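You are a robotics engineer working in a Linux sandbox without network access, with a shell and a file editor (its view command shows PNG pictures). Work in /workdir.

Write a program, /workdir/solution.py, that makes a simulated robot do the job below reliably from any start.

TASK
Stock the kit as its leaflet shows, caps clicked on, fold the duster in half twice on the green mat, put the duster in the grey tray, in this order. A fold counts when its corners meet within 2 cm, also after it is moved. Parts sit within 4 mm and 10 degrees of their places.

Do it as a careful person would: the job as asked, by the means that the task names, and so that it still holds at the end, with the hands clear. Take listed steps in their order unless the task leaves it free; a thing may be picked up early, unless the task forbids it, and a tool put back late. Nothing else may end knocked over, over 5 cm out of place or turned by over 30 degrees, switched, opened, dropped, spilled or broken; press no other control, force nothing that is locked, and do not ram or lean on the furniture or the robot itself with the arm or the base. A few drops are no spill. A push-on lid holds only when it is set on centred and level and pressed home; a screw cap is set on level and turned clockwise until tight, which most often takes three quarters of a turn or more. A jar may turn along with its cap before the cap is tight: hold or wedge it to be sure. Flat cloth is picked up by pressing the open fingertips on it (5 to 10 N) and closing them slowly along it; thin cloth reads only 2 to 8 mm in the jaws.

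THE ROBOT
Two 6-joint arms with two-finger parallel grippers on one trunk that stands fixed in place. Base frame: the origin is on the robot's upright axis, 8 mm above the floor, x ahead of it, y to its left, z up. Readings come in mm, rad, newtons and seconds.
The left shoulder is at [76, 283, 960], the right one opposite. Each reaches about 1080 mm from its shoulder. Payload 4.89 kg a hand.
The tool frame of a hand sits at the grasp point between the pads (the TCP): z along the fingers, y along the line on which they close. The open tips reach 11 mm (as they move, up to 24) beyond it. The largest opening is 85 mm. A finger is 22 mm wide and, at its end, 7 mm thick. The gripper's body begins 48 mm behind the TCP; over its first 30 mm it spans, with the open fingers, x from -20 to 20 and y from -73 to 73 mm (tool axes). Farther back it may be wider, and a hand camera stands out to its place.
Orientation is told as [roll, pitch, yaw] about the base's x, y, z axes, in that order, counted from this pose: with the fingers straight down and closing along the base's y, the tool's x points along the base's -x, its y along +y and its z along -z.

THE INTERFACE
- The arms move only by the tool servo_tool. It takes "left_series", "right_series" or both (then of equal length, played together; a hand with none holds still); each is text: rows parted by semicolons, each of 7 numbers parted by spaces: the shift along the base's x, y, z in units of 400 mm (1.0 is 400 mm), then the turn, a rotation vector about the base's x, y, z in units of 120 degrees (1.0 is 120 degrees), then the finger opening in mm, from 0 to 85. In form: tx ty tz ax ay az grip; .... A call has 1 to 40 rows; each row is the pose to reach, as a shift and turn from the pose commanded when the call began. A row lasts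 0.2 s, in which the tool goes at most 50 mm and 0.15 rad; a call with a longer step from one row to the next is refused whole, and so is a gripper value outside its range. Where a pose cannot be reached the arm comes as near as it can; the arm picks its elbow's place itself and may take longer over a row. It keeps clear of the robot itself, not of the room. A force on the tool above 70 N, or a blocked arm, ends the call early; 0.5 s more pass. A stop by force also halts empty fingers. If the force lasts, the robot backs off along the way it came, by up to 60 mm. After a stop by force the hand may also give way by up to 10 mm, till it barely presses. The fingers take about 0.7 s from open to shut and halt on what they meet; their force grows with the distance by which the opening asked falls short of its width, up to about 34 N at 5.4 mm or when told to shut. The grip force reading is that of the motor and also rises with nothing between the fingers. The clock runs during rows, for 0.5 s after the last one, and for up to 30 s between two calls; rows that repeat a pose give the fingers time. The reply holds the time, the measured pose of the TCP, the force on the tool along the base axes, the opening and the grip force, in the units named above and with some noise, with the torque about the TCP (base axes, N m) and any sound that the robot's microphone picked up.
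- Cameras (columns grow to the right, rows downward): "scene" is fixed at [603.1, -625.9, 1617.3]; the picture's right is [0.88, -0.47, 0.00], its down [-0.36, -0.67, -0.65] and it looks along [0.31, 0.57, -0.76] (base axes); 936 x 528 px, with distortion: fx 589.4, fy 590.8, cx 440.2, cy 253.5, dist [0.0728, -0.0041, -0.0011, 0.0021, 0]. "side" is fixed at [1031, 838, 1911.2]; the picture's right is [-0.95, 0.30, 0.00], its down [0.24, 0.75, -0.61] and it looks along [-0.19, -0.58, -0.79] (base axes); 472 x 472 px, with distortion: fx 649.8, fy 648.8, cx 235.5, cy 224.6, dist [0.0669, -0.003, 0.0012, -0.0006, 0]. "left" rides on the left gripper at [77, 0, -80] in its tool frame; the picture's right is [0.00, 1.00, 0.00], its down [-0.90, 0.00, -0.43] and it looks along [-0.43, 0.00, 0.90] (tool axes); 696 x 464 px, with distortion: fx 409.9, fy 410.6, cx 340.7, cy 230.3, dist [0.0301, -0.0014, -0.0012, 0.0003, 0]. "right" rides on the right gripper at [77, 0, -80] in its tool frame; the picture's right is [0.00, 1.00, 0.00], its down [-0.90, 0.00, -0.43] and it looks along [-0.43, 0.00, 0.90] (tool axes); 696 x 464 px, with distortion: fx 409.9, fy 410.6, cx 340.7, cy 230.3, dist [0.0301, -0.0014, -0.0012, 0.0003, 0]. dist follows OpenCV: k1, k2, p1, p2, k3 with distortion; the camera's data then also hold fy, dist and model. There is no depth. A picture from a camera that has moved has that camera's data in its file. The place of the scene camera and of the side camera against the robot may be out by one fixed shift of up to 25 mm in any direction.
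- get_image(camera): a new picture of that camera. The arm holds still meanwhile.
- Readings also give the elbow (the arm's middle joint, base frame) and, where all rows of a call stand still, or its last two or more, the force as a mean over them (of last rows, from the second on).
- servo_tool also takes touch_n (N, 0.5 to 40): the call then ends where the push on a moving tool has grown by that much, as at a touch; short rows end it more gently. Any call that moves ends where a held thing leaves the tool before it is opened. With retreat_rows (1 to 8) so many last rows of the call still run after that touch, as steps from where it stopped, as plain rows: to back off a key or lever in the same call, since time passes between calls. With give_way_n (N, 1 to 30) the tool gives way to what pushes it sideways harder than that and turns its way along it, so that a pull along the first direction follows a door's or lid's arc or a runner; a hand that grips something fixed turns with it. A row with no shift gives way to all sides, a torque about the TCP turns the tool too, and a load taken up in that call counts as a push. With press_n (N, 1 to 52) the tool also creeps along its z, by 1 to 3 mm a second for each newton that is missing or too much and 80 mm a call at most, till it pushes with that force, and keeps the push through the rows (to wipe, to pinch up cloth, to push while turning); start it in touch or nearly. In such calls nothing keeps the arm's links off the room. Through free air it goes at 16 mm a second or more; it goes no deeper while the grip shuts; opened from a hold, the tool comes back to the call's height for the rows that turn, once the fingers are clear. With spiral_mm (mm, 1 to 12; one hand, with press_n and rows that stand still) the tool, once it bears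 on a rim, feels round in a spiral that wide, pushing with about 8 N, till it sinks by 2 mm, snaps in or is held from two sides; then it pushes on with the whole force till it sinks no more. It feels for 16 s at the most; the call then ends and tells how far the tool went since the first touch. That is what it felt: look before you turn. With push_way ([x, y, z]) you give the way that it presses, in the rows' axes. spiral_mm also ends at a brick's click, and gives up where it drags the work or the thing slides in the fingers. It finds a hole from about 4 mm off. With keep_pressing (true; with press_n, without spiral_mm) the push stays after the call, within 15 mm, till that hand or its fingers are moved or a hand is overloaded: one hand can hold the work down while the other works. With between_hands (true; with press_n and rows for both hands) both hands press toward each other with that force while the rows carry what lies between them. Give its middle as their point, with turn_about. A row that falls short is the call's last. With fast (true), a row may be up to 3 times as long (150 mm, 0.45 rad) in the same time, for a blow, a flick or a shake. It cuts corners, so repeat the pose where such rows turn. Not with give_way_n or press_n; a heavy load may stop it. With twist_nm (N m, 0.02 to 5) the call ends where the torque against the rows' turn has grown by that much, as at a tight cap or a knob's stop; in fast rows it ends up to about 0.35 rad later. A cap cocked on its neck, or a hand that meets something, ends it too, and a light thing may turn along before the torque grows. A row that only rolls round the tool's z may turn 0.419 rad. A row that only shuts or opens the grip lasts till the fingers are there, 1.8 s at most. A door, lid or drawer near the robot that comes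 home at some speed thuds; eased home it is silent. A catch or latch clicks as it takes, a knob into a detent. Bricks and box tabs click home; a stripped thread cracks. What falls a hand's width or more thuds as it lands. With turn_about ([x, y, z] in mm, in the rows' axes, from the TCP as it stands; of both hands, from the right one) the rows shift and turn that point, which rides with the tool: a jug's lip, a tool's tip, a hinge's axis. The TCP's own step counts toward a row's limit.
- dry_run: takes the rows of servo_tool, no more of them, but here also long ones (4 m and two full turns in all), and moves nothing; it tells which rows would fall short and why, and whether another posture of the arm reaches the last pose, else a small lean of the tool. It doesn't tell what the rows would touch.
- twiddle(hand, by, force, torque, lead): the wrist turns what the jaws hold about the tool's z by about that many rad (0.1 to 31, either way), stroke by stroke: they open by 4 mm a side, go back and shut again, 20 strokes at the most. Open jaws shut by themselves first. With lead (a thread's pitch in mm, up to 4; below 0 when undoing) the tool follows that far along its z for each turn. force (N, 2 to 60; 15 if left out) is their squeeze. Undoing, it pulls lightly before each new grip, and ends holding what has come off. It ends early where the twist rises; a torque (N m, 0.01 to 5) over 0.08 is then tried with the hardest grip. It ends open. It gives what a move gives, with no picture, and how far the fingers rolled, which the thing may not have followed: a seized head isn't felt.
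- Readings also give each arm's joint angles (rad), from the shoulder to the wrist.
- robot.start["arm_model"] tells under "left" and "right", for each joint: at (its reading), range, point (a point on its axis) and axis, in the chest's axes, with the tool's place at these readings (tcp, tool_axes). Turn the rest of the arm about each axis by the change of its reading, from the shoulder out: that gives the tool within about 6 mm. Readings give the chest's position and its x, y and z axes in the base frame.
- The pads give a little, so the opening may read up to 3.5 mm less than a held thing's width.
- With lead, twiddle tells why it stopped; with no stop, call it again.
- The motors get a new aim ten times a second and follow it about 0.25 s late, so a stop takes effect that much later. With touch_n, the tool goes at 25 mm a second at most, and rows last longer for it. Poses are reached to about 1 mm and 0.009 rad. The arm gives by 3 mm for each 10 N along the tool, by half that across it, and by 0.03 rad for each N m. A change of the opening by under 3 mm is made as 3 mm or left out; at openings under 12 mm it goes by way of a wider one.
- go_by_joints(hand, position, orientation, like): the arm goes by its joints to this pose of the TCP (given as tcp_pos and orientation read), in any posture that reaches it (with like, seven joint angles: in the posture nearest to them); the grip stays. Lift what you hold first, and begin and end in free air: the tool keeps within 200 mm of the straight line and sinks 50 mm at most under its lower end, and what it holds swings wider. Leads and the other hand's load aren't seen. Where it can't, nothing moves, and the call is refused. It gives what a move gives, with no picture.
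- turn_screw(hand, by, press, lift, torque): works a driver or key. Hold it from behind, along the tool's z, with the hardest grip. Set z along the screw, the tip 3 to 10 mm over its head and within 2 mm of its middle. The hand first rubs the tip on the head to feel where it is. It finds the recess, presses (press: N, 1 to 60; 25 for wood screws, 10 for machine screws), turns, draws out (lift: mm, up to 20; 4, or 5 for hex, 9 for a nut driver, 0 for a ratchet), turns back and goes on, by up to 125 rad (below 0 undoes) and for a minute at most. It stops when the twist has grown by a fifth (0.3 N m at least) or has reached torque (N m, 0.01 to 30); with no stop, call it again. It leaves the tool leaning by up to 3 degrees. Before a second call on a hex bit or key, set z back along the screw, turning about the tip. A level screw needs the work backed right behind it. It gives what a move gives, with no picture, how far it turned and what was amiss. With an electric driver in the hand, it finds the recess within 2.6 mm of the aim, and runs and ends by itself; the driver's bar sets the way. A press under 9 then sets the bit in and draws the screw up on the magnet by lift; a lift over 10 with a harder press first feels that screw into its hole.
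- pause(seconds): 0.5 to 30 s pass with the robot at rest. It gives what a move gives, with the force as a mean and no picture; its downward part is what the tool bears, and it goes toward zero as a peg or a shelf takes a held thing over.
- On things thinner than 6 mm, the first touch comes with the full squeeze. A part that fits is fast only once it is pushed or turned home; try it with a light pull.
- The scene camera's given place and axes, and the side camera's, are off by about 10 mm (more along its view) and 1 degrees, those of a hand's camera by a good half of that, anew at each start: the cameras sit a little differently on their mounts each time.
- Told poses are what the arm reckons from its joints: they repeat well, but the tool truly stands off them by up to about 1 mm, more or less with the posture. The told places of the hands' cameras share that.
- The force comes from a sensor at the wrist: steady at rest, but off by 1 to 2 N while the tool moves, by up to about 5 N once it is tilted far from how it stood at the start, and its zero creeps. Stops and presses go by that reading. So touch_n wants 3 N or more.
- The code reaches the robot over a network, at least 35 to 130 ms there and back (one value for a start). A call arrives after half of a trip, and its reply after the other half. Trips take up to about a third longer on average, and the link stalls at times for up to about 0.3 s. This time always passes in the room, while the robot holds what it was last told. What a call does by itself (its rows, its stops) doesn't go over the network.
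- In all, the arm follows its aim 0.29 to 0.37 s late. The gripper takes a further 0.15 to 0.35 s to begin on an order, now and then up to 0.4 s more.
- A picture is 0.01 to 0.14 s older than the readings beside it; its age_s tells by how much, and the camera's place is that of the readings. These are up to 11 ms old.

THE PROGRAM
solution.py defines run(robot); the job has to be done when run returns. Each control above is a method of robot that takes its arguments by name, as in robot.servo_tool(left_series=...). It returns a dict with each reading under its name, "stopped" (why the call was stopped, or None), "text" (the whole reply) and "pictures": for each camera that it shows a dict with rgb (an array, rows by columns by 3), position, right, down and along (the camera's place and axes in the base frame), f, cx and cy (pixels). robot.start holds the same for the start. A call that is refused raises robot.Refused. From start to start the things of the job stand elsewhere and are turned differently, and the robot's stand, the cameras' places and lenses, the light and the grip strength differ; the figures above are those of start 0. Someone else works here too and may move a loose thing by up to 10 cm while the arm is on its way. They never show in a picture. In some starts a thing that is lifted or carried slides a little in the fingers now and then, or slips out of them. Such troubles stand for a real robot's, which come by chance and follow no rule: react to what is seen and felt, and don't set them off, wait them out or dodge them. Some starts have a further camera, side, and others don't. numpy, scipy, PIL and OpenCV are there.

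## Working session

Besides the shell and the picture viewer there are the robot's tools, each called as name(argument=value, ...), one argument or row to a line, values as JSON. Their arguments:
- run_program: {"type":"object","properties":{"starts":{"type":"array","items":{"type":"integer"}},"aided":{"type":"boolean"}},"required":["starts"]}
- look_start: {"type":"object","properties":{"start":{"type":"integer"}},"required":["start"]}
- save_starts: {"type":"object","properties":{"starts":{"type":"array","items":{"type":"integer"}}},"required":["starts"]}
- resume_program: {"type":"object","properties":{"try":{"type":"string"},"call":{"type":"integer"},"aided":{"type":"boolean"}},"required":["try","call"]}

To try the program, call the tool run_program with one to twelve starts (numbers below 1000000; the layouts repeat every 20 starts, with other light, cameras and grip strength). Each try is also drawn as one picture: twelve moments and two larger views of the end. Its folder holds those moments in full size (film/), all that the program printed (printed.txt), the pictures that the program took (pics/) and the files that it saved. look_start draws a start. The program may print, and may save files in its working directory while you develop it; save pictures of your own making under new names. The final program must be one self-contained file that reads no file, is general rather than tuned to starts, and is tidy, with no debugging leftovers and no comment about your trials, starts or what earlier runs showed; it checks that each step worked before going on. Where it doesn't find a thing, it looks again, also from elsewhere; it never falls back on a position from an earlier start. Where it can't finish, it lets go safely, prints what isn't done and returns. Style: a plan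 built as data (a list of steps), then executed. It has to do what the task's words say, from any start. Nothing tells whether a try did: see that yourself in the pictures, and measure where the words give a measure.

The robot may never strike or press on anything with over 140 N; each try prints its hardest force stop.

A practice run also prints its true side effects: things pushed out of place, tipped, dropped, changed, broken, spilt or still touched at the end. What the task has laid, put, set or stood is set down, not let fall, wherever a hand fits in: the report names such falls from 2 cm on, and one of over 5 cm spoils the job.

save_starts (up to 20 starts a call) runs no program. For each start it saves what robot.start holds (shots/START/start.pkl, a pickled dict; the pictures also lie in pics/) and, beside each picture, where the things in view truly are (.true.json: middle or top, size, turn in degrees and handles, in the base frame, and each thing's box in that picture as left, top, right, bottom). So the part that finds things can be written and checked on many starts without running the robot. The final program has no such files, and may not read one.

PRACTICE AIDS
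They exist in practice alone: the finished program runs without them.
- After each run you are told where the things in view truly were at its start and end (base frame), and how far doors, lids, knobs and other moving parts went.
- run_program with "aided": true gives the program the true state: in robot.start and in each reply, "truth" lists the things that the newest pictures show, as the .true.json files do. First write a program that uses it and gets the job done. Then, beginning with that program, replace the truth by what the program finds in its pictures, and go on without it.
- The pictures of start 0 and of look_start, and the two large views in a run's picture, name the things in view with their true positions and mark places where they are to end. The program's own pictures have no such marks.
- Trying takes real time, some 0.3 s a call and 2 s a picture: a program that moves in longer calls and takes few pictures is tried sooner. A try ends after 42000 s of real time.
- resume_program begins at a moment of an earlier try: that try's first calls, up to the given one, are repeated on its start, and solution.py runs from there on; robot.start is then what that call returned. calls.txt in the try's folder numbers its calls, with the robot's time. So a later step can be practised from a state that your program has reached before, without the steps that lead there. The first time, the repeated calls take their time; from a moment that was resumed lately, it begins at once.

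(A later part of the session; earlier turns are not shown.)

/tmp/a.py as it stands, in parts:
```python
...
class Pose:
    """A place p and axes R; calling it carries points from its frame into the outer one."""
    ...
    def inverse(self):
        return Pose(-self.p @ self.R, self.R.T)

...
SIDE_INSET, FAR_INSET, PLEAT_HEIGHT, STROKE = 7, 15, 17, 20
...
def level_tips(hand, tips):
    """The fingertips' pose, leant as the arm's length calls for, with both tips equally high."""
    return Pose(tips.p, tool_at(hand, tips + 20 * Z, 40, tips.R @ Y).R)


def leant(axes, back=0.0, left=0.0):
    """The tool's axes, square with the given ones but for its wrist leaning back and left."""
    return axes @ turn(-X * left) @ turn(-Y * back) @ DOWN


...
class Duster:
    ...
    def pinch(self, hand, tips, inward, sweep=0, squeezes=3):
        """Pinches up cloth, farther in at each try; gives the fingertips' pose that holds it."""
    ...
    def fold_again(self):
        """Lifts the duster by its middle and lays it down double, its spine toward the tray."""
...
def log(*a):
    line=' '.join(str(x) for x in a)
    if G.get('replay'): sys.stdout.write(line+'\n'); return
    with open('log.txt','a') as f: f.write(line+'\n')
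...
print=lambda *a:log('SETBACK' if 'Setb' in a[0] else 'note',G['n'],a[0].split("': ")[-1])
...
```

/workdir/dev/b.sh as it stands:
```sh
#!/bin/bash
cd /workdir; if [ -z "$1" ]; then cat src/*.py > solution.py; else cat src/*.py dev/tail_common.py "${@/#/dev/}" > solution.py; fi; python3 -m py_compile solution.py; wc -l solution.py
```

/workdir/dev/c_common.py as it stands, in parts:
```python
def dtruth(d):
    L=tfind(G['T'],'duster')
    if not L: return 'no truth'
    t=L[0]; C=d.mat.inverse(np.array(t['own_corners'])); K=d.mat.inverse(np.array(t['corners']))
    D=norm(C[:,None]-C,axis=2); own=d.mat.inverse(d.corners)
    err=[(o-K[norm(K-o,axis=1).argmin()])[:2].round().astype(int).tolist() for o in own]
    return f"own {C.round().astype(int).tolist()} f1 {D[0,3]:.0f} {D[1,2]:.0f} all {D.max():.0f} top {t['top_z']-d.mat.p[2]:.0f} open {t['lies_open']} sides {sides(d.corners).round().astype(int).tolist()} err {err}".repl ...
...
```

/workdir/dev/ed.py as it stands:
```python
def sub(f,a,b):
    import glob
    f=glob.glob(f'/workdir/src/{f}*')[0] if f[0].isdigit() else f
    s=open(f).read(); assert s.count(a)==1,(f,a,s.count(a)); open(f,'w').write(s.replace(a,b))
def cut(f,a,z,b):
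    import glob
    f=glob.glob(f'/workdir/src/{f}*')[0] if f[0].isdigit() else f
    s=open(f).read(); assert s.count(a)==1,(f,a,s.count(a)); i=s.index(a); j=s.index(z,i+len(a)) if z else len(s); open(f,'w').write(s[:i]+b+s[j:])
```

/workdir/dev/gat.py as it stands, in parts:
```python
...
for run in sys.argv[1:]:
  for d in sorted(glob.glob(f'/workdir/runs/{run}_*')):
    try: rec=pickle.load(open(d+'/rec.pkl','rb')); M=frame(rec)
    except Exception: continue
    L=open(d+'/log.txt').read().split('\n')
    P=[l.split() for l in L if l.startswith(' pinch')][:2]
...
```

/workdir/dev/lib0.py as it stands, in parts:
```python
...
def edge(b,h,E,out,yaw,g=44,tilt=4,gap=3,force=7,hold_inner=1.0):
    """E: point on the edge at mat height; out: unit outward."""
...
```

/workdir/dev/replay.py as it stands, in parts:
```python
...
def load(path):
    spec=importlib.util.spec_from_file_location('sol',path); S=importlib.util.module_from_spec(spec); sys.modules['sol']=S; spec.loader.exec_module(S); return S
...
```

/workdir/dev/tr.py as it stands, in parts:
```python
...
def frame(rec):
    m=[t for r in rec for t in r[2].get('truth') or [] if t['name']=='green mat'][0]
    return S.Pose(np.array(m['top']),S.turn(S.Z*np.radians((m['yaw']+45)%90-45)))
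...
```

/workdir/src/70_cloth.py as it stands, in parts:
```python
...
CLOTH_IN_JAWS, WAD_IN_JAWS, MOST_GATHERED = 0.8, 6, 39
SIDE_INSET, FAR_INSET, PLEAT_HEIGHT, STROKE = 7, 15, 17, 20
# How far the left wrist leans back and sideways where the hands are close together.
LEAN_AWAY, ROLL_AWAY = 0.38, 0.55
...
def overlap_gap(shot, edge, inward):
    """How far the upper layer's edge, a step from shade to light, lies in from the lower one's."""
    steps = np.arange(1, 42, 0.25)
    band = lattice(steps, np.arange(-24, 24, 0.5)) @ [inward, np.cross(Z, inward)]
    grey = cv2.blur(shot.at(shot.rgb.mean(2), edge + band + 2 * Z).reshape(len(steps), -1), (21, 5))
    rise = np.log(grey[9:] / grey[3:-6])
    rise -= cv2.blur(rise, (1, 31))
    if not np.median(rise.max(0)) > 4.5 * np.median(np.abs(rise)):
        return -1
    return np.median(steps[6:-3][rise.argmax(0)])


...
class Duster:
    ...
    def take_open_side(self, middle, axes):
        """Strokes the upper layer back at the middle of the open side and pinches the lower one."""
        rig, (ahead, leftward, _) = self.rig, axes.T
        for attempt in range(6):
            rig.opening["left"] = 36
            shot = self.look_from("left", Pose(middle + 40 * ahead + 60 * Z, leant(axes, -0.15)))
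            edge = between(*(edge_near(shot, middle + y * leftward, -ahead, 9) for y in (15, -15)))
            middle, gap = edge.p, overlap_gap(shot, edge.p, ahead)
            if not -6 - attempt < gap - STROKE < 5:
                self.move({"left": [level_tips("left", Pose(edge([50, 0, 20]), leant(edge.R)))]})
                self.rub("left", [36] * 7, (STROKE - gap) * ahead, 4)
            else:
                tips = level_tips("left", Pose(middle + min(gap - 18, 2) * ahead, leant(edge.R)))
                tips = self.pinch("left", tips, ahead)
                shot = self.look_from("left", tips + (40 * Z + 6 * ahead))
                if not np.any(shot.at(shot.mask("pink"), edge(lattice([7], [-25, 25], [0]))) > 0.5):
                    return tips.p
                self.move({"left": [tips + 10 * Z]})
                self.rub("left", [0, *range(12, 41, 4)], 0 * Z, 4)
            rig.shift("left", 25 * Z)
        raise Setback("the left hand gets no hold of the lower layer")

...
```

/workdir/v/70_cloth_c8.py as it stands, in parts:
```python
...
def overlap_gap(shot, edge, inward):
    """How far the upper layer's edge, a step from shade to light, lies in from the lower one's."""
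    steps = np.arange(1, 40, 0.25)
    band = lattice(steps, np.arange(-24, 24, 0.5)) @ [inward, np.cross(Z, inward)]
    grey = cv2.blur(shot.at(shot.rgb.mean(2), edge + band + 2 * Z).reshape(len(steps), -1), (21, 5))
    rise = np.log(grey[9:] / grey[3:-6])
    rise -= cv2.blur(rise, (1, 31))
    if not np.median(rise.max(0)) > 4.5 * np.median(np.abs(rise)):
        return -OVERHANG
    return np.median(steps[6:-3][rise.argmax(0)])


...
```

View /tmp/m.png

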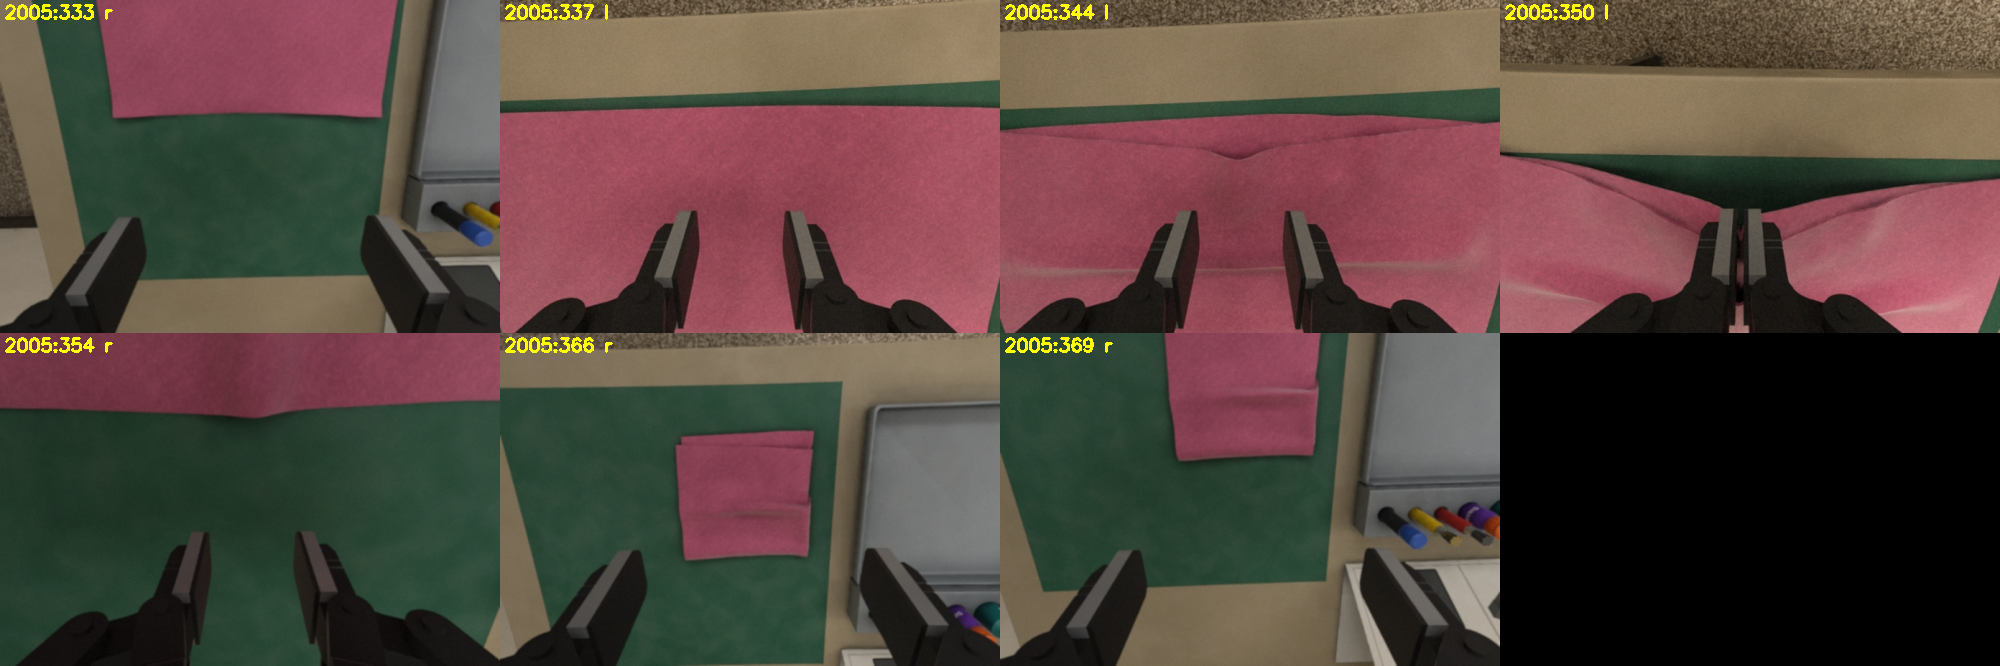

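```bash
cd /workdir/dev; cat > gap.py <<'E'
import sys,glob,re; from tr import *
rows=[]
for run in sys.argv[1:]:
  for d in sorted(glob.glob(f'/workdir/runs/{run}_*')):
    try: rec=pickle.load(open(d+'/rec.pkl','rb')); M=frame(rec)
    except Exception: continue
    L=open(d+'/log.txt').read().split('\n')
    g=[(i,float(l.split()[2])) for i,l in enumerate(L) if l.startswith('note p')]
    if not g: continue
    I=[l for l in L[g[-1][0]:] if l.startswith('insp')]; P=[l.split()[3] for l in L[g[0][0]:] if l.startswith(' pinch') and I and int(l.split()[1])<int(I[0].split()[1])]
    H=[r for name,kw,r in rec if name=='pause' and kw['seconds']==1]
    if not I or len(H)<2: continue
    C=M.inverse(np.array([t for t in H[1]['truth'] if t['name']=='duster'][0]['own_corners']))
    rows.append((g[-1][1],f"{d.split('/')[-1].replace('_start',':')[1:]} g{'/'.join('%.0f'%x for _,x in g)} o{C[0,0]-C[3,0]:.0f} ={re.search(r' all ([0-9]+)',I[0])[1]}"+(' P'+','.join(P) if len(P)>2 else '')))
print(' | '.join(r[1] for r in sorted(rows)))
E
python3 gap.py 055 056 057 058 059 060 062 065 071 073 074 075
```

```text
75:2010 g-1/15 o-2 =10 | 71:1110 g-1/16 o-4 =12 | 59:202 g-1/16 o-5 =13 | 71:1113 g-1/16 o-5 =13 | 75:2019 g-1/16 o-6 =16 | 56:40 g-1/16 o-5 =13 | 57:13 g-1/16 o-5 =13 | 65:1021 g-1/16 o-4 =15 | 65:1033 g-1/16 o-4 =11 | 71:1109 g-1/16 o-4 =12 | 55:46 g-1/18/16 o-2 =13 P1.9,2.9,6.8 | 65:1046 g-1/16 o-3 =14 | 56:10 g6/17 o9 =29 | 57:53 g-1/17 o4 =13 | 62:115 g-1/17 o-7 =13 | 75:2000 g-1/17 o-3 =11 | 75:2002 g-1/17 o3 =12 | 55:58 g-1/17 o-4 =12 | 56:112 g-1/17 o-5 =13 | 56:53 g6/17 o-1 =54 | 65:1023 g-1/17 o-6 =12 | 71:1105 g7/17 o4 =40 | 56:49 g-1/18 o-3 =12 | 57:110 g-1/18 o-3 =14 | 60:21 g-1/18 o-4 =13 | 65:1048 g-1/18 o2 =11 | 75:2012 g-1/18 o-1 =11 | 56:52 g-1/18 o2 =14 | 57:10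 g-1/18 o-3 =14 | 60:10 g-1/18 o-5 =12 | 73:1105 g-1/18 o5 =12 | 56:43 g-1/18 o-6 =13 | 56:47 g-1/18 o2 =14 | 59:200 g-1/18 o-3 =12 | 65:1039 g-1/18 o-4 =12 | 75:2015 g-1/18 o-4 =12 | 71:1102 g-1/18 o-3 =14 | 56:55 g-1/18 o-2 =14 | 59:203 g-1/18 o4 =15 | 60:115 g-1/18 o6 =11 | 65:1022 g-1/18 o-0 =13 | 62:15 g-1/18 o-1 =8 | 71:1107 g-1/18 o-5 =11 | 71:1115 g-1/18 o1 =12 | 75:2013 g-1/18 o-4 =13 | 60:35 g-1/19 o-1 =13 | 65:1020 g-1/19 o-5 =13 | 65:1030 g-1/19 o3 =13 | 71:1103 g-1/19 o-0 =13 | 59:201 g-1/19 o-4 =12 | 74:53 g-1/19 o2 =12 | 75:2001 g-1/19 o-2 =12 | 75:2003 g-1/19 o1 =12 | 56:41 g-1/20 o2 =12 | 62:301 g-1/20 o-3 =13 | 75:2017 g-1/20 o4 =16 | 71:1119 g-1/20 o2 =12 | 75:2008 g-1/20 o-4 =11 | 56:48 g-1/21 o-4 =15 | 65:1035 g-1/21 o-2 =13 | 60:1 g-1/21 o-5 =12 | 65:1016 g-1/22 o17 =28 | 65:1056 g-1/22 o0 =11 | 71:1016 g-1/22 o-4 =12 | 71:1101 g-1/22 o-5 =14 | 71:1100 g-1/22 o5 =15 | 75:2005 g-1/23 o25 =33 | 57:115 g-1/22/24 o-1 =17
```

```bash
cd /workdir/dev; python3 state.py 075:2005:341 065:1016:322; python3 - <<'E'
from ed import *
sub('70','SIDE_INSET, FAR_INSET, PLEAT_HEIGHT, STROKE = 7, 15, 17, 20\n','''SIDE_INSET, FAR_INSET, PLEAT_HEIGHT = 7, 15, 17
# The strip of the lower layer that a pinch needs bare, and how far an upper one that hides it juts.
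BARE_STRIP, OVERHANG = 18, 3
''')
sub('70','        return -1\n','        return -OVERHANG\n')
sub('70','if not -6 - attempt < gap - STROKE < 5:','if not -4 - attempt < gap - BARE_STRIP < 2 + attempt / 2:')
sub('70','(STROKE - gap) * ahead','(BARE_STRIP - gap) * ahead')
sub('70','''                tips = level_tips("left", Pose(middle + min(gap - 18, 2) * ahead, leant(edge.R)))
                tips = self.pinch("left", tips, ahead)
''','''                spot = Pose(middle + min(gap - BARE_STRIP, 2) * ahead, leant(edge.R))
                tips = self.pinch("left", level_tips("left", spot), ahead)
''')
E
cat > x.py <<'E'
def test(rig,d,kit): d.fold_again()
E
./b.sh c_common.py st.py x.py
```

```text
1799 solution.py
```

resume_program(
  try="075_start2005",
  call=341,
  aided=true,
)

```text
start 2005: the program ran to its end; ended at 628 s after 39 calls; force stops 0; side effects: none; picture: runs/076_start2005/film.png
truly, at the start (base frame, mm): contact cleaner bottle middle [393.0, 719.0, 784.0], turned 56.0 degrees; screen cleaner bottle middle [656.0, 662.0, 784.0], turned -172.0 degrees; swab tube middle [569.0, 651.0, 784.0], turned 145.0 degrees; soft brush middle [552.0, 573.0, 802.0], turned -75.0 degrees; brass brush middle [610.0, 588.0, 802.0], turned -75.0 degrees; contact pen middle [668.0, 604.0, 799.0], turned -75.0 degrees; bottle cap middle [373.0, 446.0, 753.0], turned 172.0 degrees; bottle cap middle [611.0, 733.0, 753.0], turned 28.0 degrees; bottle cap middle [478.0, 615.0, 753.0], turned -98.0 degrees; pen cap middle [445.0, 561.0, 753.0], turned 56.0 degrees; duster middle [699.0, 55.0, 746.0], its own corners [[478.0, 130.0, 746.0], [616.0, -167.0, 745.0], [915.0, -14.0, 745.0], [786.0, 258.0, 745.0]], 97% lying open; green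 mat top [690.0, 63.0, 744.0], turned -76.0 degrees; grey tray top [542.0, 397.0, 748.0], turned -76.0 degrees; brush holder middle [610.0, 588.0, 758.0], turned -75.0 degrees; small microphone middle [357.0, 779.0, 758.0], turned -79.0 degrees; small microphone middle [466.0, 806.0, 758.0], turned -74.0 degrees
truly, at the end (base frame, mm): contact cleaner bottle middle [666.0, 524.0, 792.0], turned -5.0 degrees; screen cleaner bottle middle [677.0, 478.0, 792.0], turned -142.0 degrees; swab tube middle [687.0, 439.0, 792.0], turned 2.0 degrees; soft brush middle [695.0, 405.0, 804.0], turned -165.0 degrees; brass brush middle [702.0, 374.0, 804.0], turned -153.0 degrees; contact pen middle [711.0, 339.0, 801.0], turned -168.0 degrees; bottle cap middle [687.0, 439.0, 829.0], turned -133.0 degrees; bottle cap middle [666.0, 524.0, 829.0], turned 44.0 degrees; bottle cap middle [677.0, 478.0, 829.0], turned -56.0 degrees; pen cap middle [711.0, 339.0, 842.0], turned -119.0 degrees; duster middle [600.0, 137.0, 748.0], its own corners [[539.0, 48.0, 745.0], [541.0, 35.0, 749.0], [541.0, 41.0, 748.0], [546.0, 42.0, 746.0]], 25% lying open; green mat top [690.0, 63.0, 744.0], turned -76.0 degrees; grey tray top [542.0, 397.0, 748.0], turned -76.0 degrees; brush holder middle [610.0, 588.0, 758.0], turned -75.0 degrees; cleaning kit middle [574.0, 405.0, 764.0], turned -76.0 degrees; small microphone middle [357.0, 779.0, 758.0], turned -79.0 degrees
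```

resume_program(
  try="065_start1016",
  call=322,
  aided=true,
)

```text
start 1016: the program ran to its end; ended at 607 s after 39 calls; force stops 0; side effects: none; picture: runs/077_start1016/film.png
truly, at the start (base frame, mm): contact cleaner bottle middle [683.0, 311.0, 771.0], turned -150.0 degrees; screen cleaner bottle middle [835.0, 400.0, 771.0], turned 3.0 degrees; swab tube middle [979.0, 285.0, 771.0], turned 10.0 degrees; soft brush middle [781.0, 259.0, 789.0], turned -94.0 degrees; brass brush middle [840.0, 255.0, 789.0], turned -94.0 degrees; contact pen middle [900.0, 251.0, 786.0], turned -94.0 degrees; bottle cap middle [718.0, 427.0, 740.0], turned -1.0 degrees; bottle cap middle [713.0, 383.0, 740.0], turned 153.0 degrees; bottle cap middle [619.0, 307.0, 740.0], turned -80.0 degrees; pen cap middle [809.0, 332.0, 740.0], turned -10.0 degrees; duster middle [706.0, -277.0, 733.0], its own corners [[535.0, -119.0, 733.0], [540.0, -446.0, 732.0], [875.0, -428.0, 732.0], [868.0, -127.0, 732.0]], 97% lying open; green mat top [707.0, -277.0, 731.0], turned -99.0 degrees; grey tray top [700.0, 89.0, 735.0], turned -99.0 degrees; small microphone middle [677.0, 513.0, 746.0], turned -102.0 degrees; brush holder middle [840.0, 255.0, 745.0], turned -94.0 degrees; small microphone middle [788.0, 496.0, 746.0], turned -97.0 degrees
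truly, at the end (base frame, mm): contact cleaner bottle middle [862.0, 158.0, 779.0], turned -162.0 degrees; screen cleaner bottle middle [855.0, 112.0, 779.0], turned -82.0 degrees; swab tube middle [849.0, 71.0, 779.0], turned -86.0 degrees; soft brush middle [843.0, 37.0, 791.0], turned -179.0 degrees; brass brush middle [838.0, 5.0, 791.0], turned 176.0 degrees; contact pen middle [832.0, -30.0, 788.0], turned -23.0 degrees; bottle cap middle [855.0, 112.0, 816.0], turned -80.0 degrees; bottle cap middle [862.0, 158.0, 816.0], turned 53.0 degrees; bottle cap middle [849.0, 71.0, 816.0], turned -155.0 degrees; pen cap middle [832.0, -30.0, 829.0], turned -127.0 degrees; duster middle [654.0, -170.0, 735.0], its own corners [[567.0, -232.0, 732.0], [560.0, -241.0, 735.0], [561.0, -235.0, 734.0], [568.0, -236.0, 733.0]], 27% lying open; green mat top [707.0, -277.0, 731.0], turned -99.0 degrees; grey tray top [700.0, 89.0, 735.0], turned -99.0 degrees; spare battery pack middle [681.0, 634.0, 774.0], turned -99.0 degrees; cleaning kit middle [732.0, 84.0, 751.0], turned -99.0 degrees; small microphone middle [677.0, 513.0, 746.0], turned -102.0 degrees
```

```bash
cd /workdir/dev; cut -c1-190 ../runs/07[67]*/log.txt
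```

```text
note p 23.25
note p 17.625
 pinch 14 left 2.8 [-201.   35.    0.]
 pinch 24 right 3.7 [-51.  29.   0.]
insp 36 own [[-150,22,2],[-151,9,6],[-150,14,5],[-145,14,3]] f1 9 6 all 14 top 20 open 0.25 sides [167,161,170,170] err [[1,0],[1,1],[-4,-3],[2,1]]
note N [0,0] =14= [[-1,-13],[0,-7],[5,-7]]
note p 21.0
note p 18.875
 pinch 14 left 1.9 [-201.   34.    0.]
 pinch 24 right 3.2 [-53.  31.   0.]
insp 36 own [[-144,23,1],[-150,13,4],[-150,19,3],[-143,19,2]] f1 4 6 all 12 top 19 open 0.27 sides [165,164,170,168] err [[1,-1],[0,2],[-2,-2],[0,1]]
note N [0,0] =12= [[-5,-10],[-5,-4],[2,-4]]
```

```bash
cd /workdir/dev; ./b.sh; python3 undef.py x | grep -v "unused local"; awk 'length>100{print FILENAME": "FNR}' ../solution.py; grep -n -E "STROKE|take_sides|truth|open\(|log\(" ../solution.py; cp ../solution.py clean_v2.py; md5sum ../solution.py
```

```text
1692 solution.py
undefined []
unused ['__call__', 'run', '__matmul__', '__add__', '_', '__init__']
477:    grey = np.log(cv2.GaussianBlur(fingers.rgb.mean(2), (0, 0), 1.5) + 0.03)
1296:    rise = np.log(grey[9:] / grey[3:-6])
9f09037f70f655696ad9c08c93b12620  ../solution.py
```

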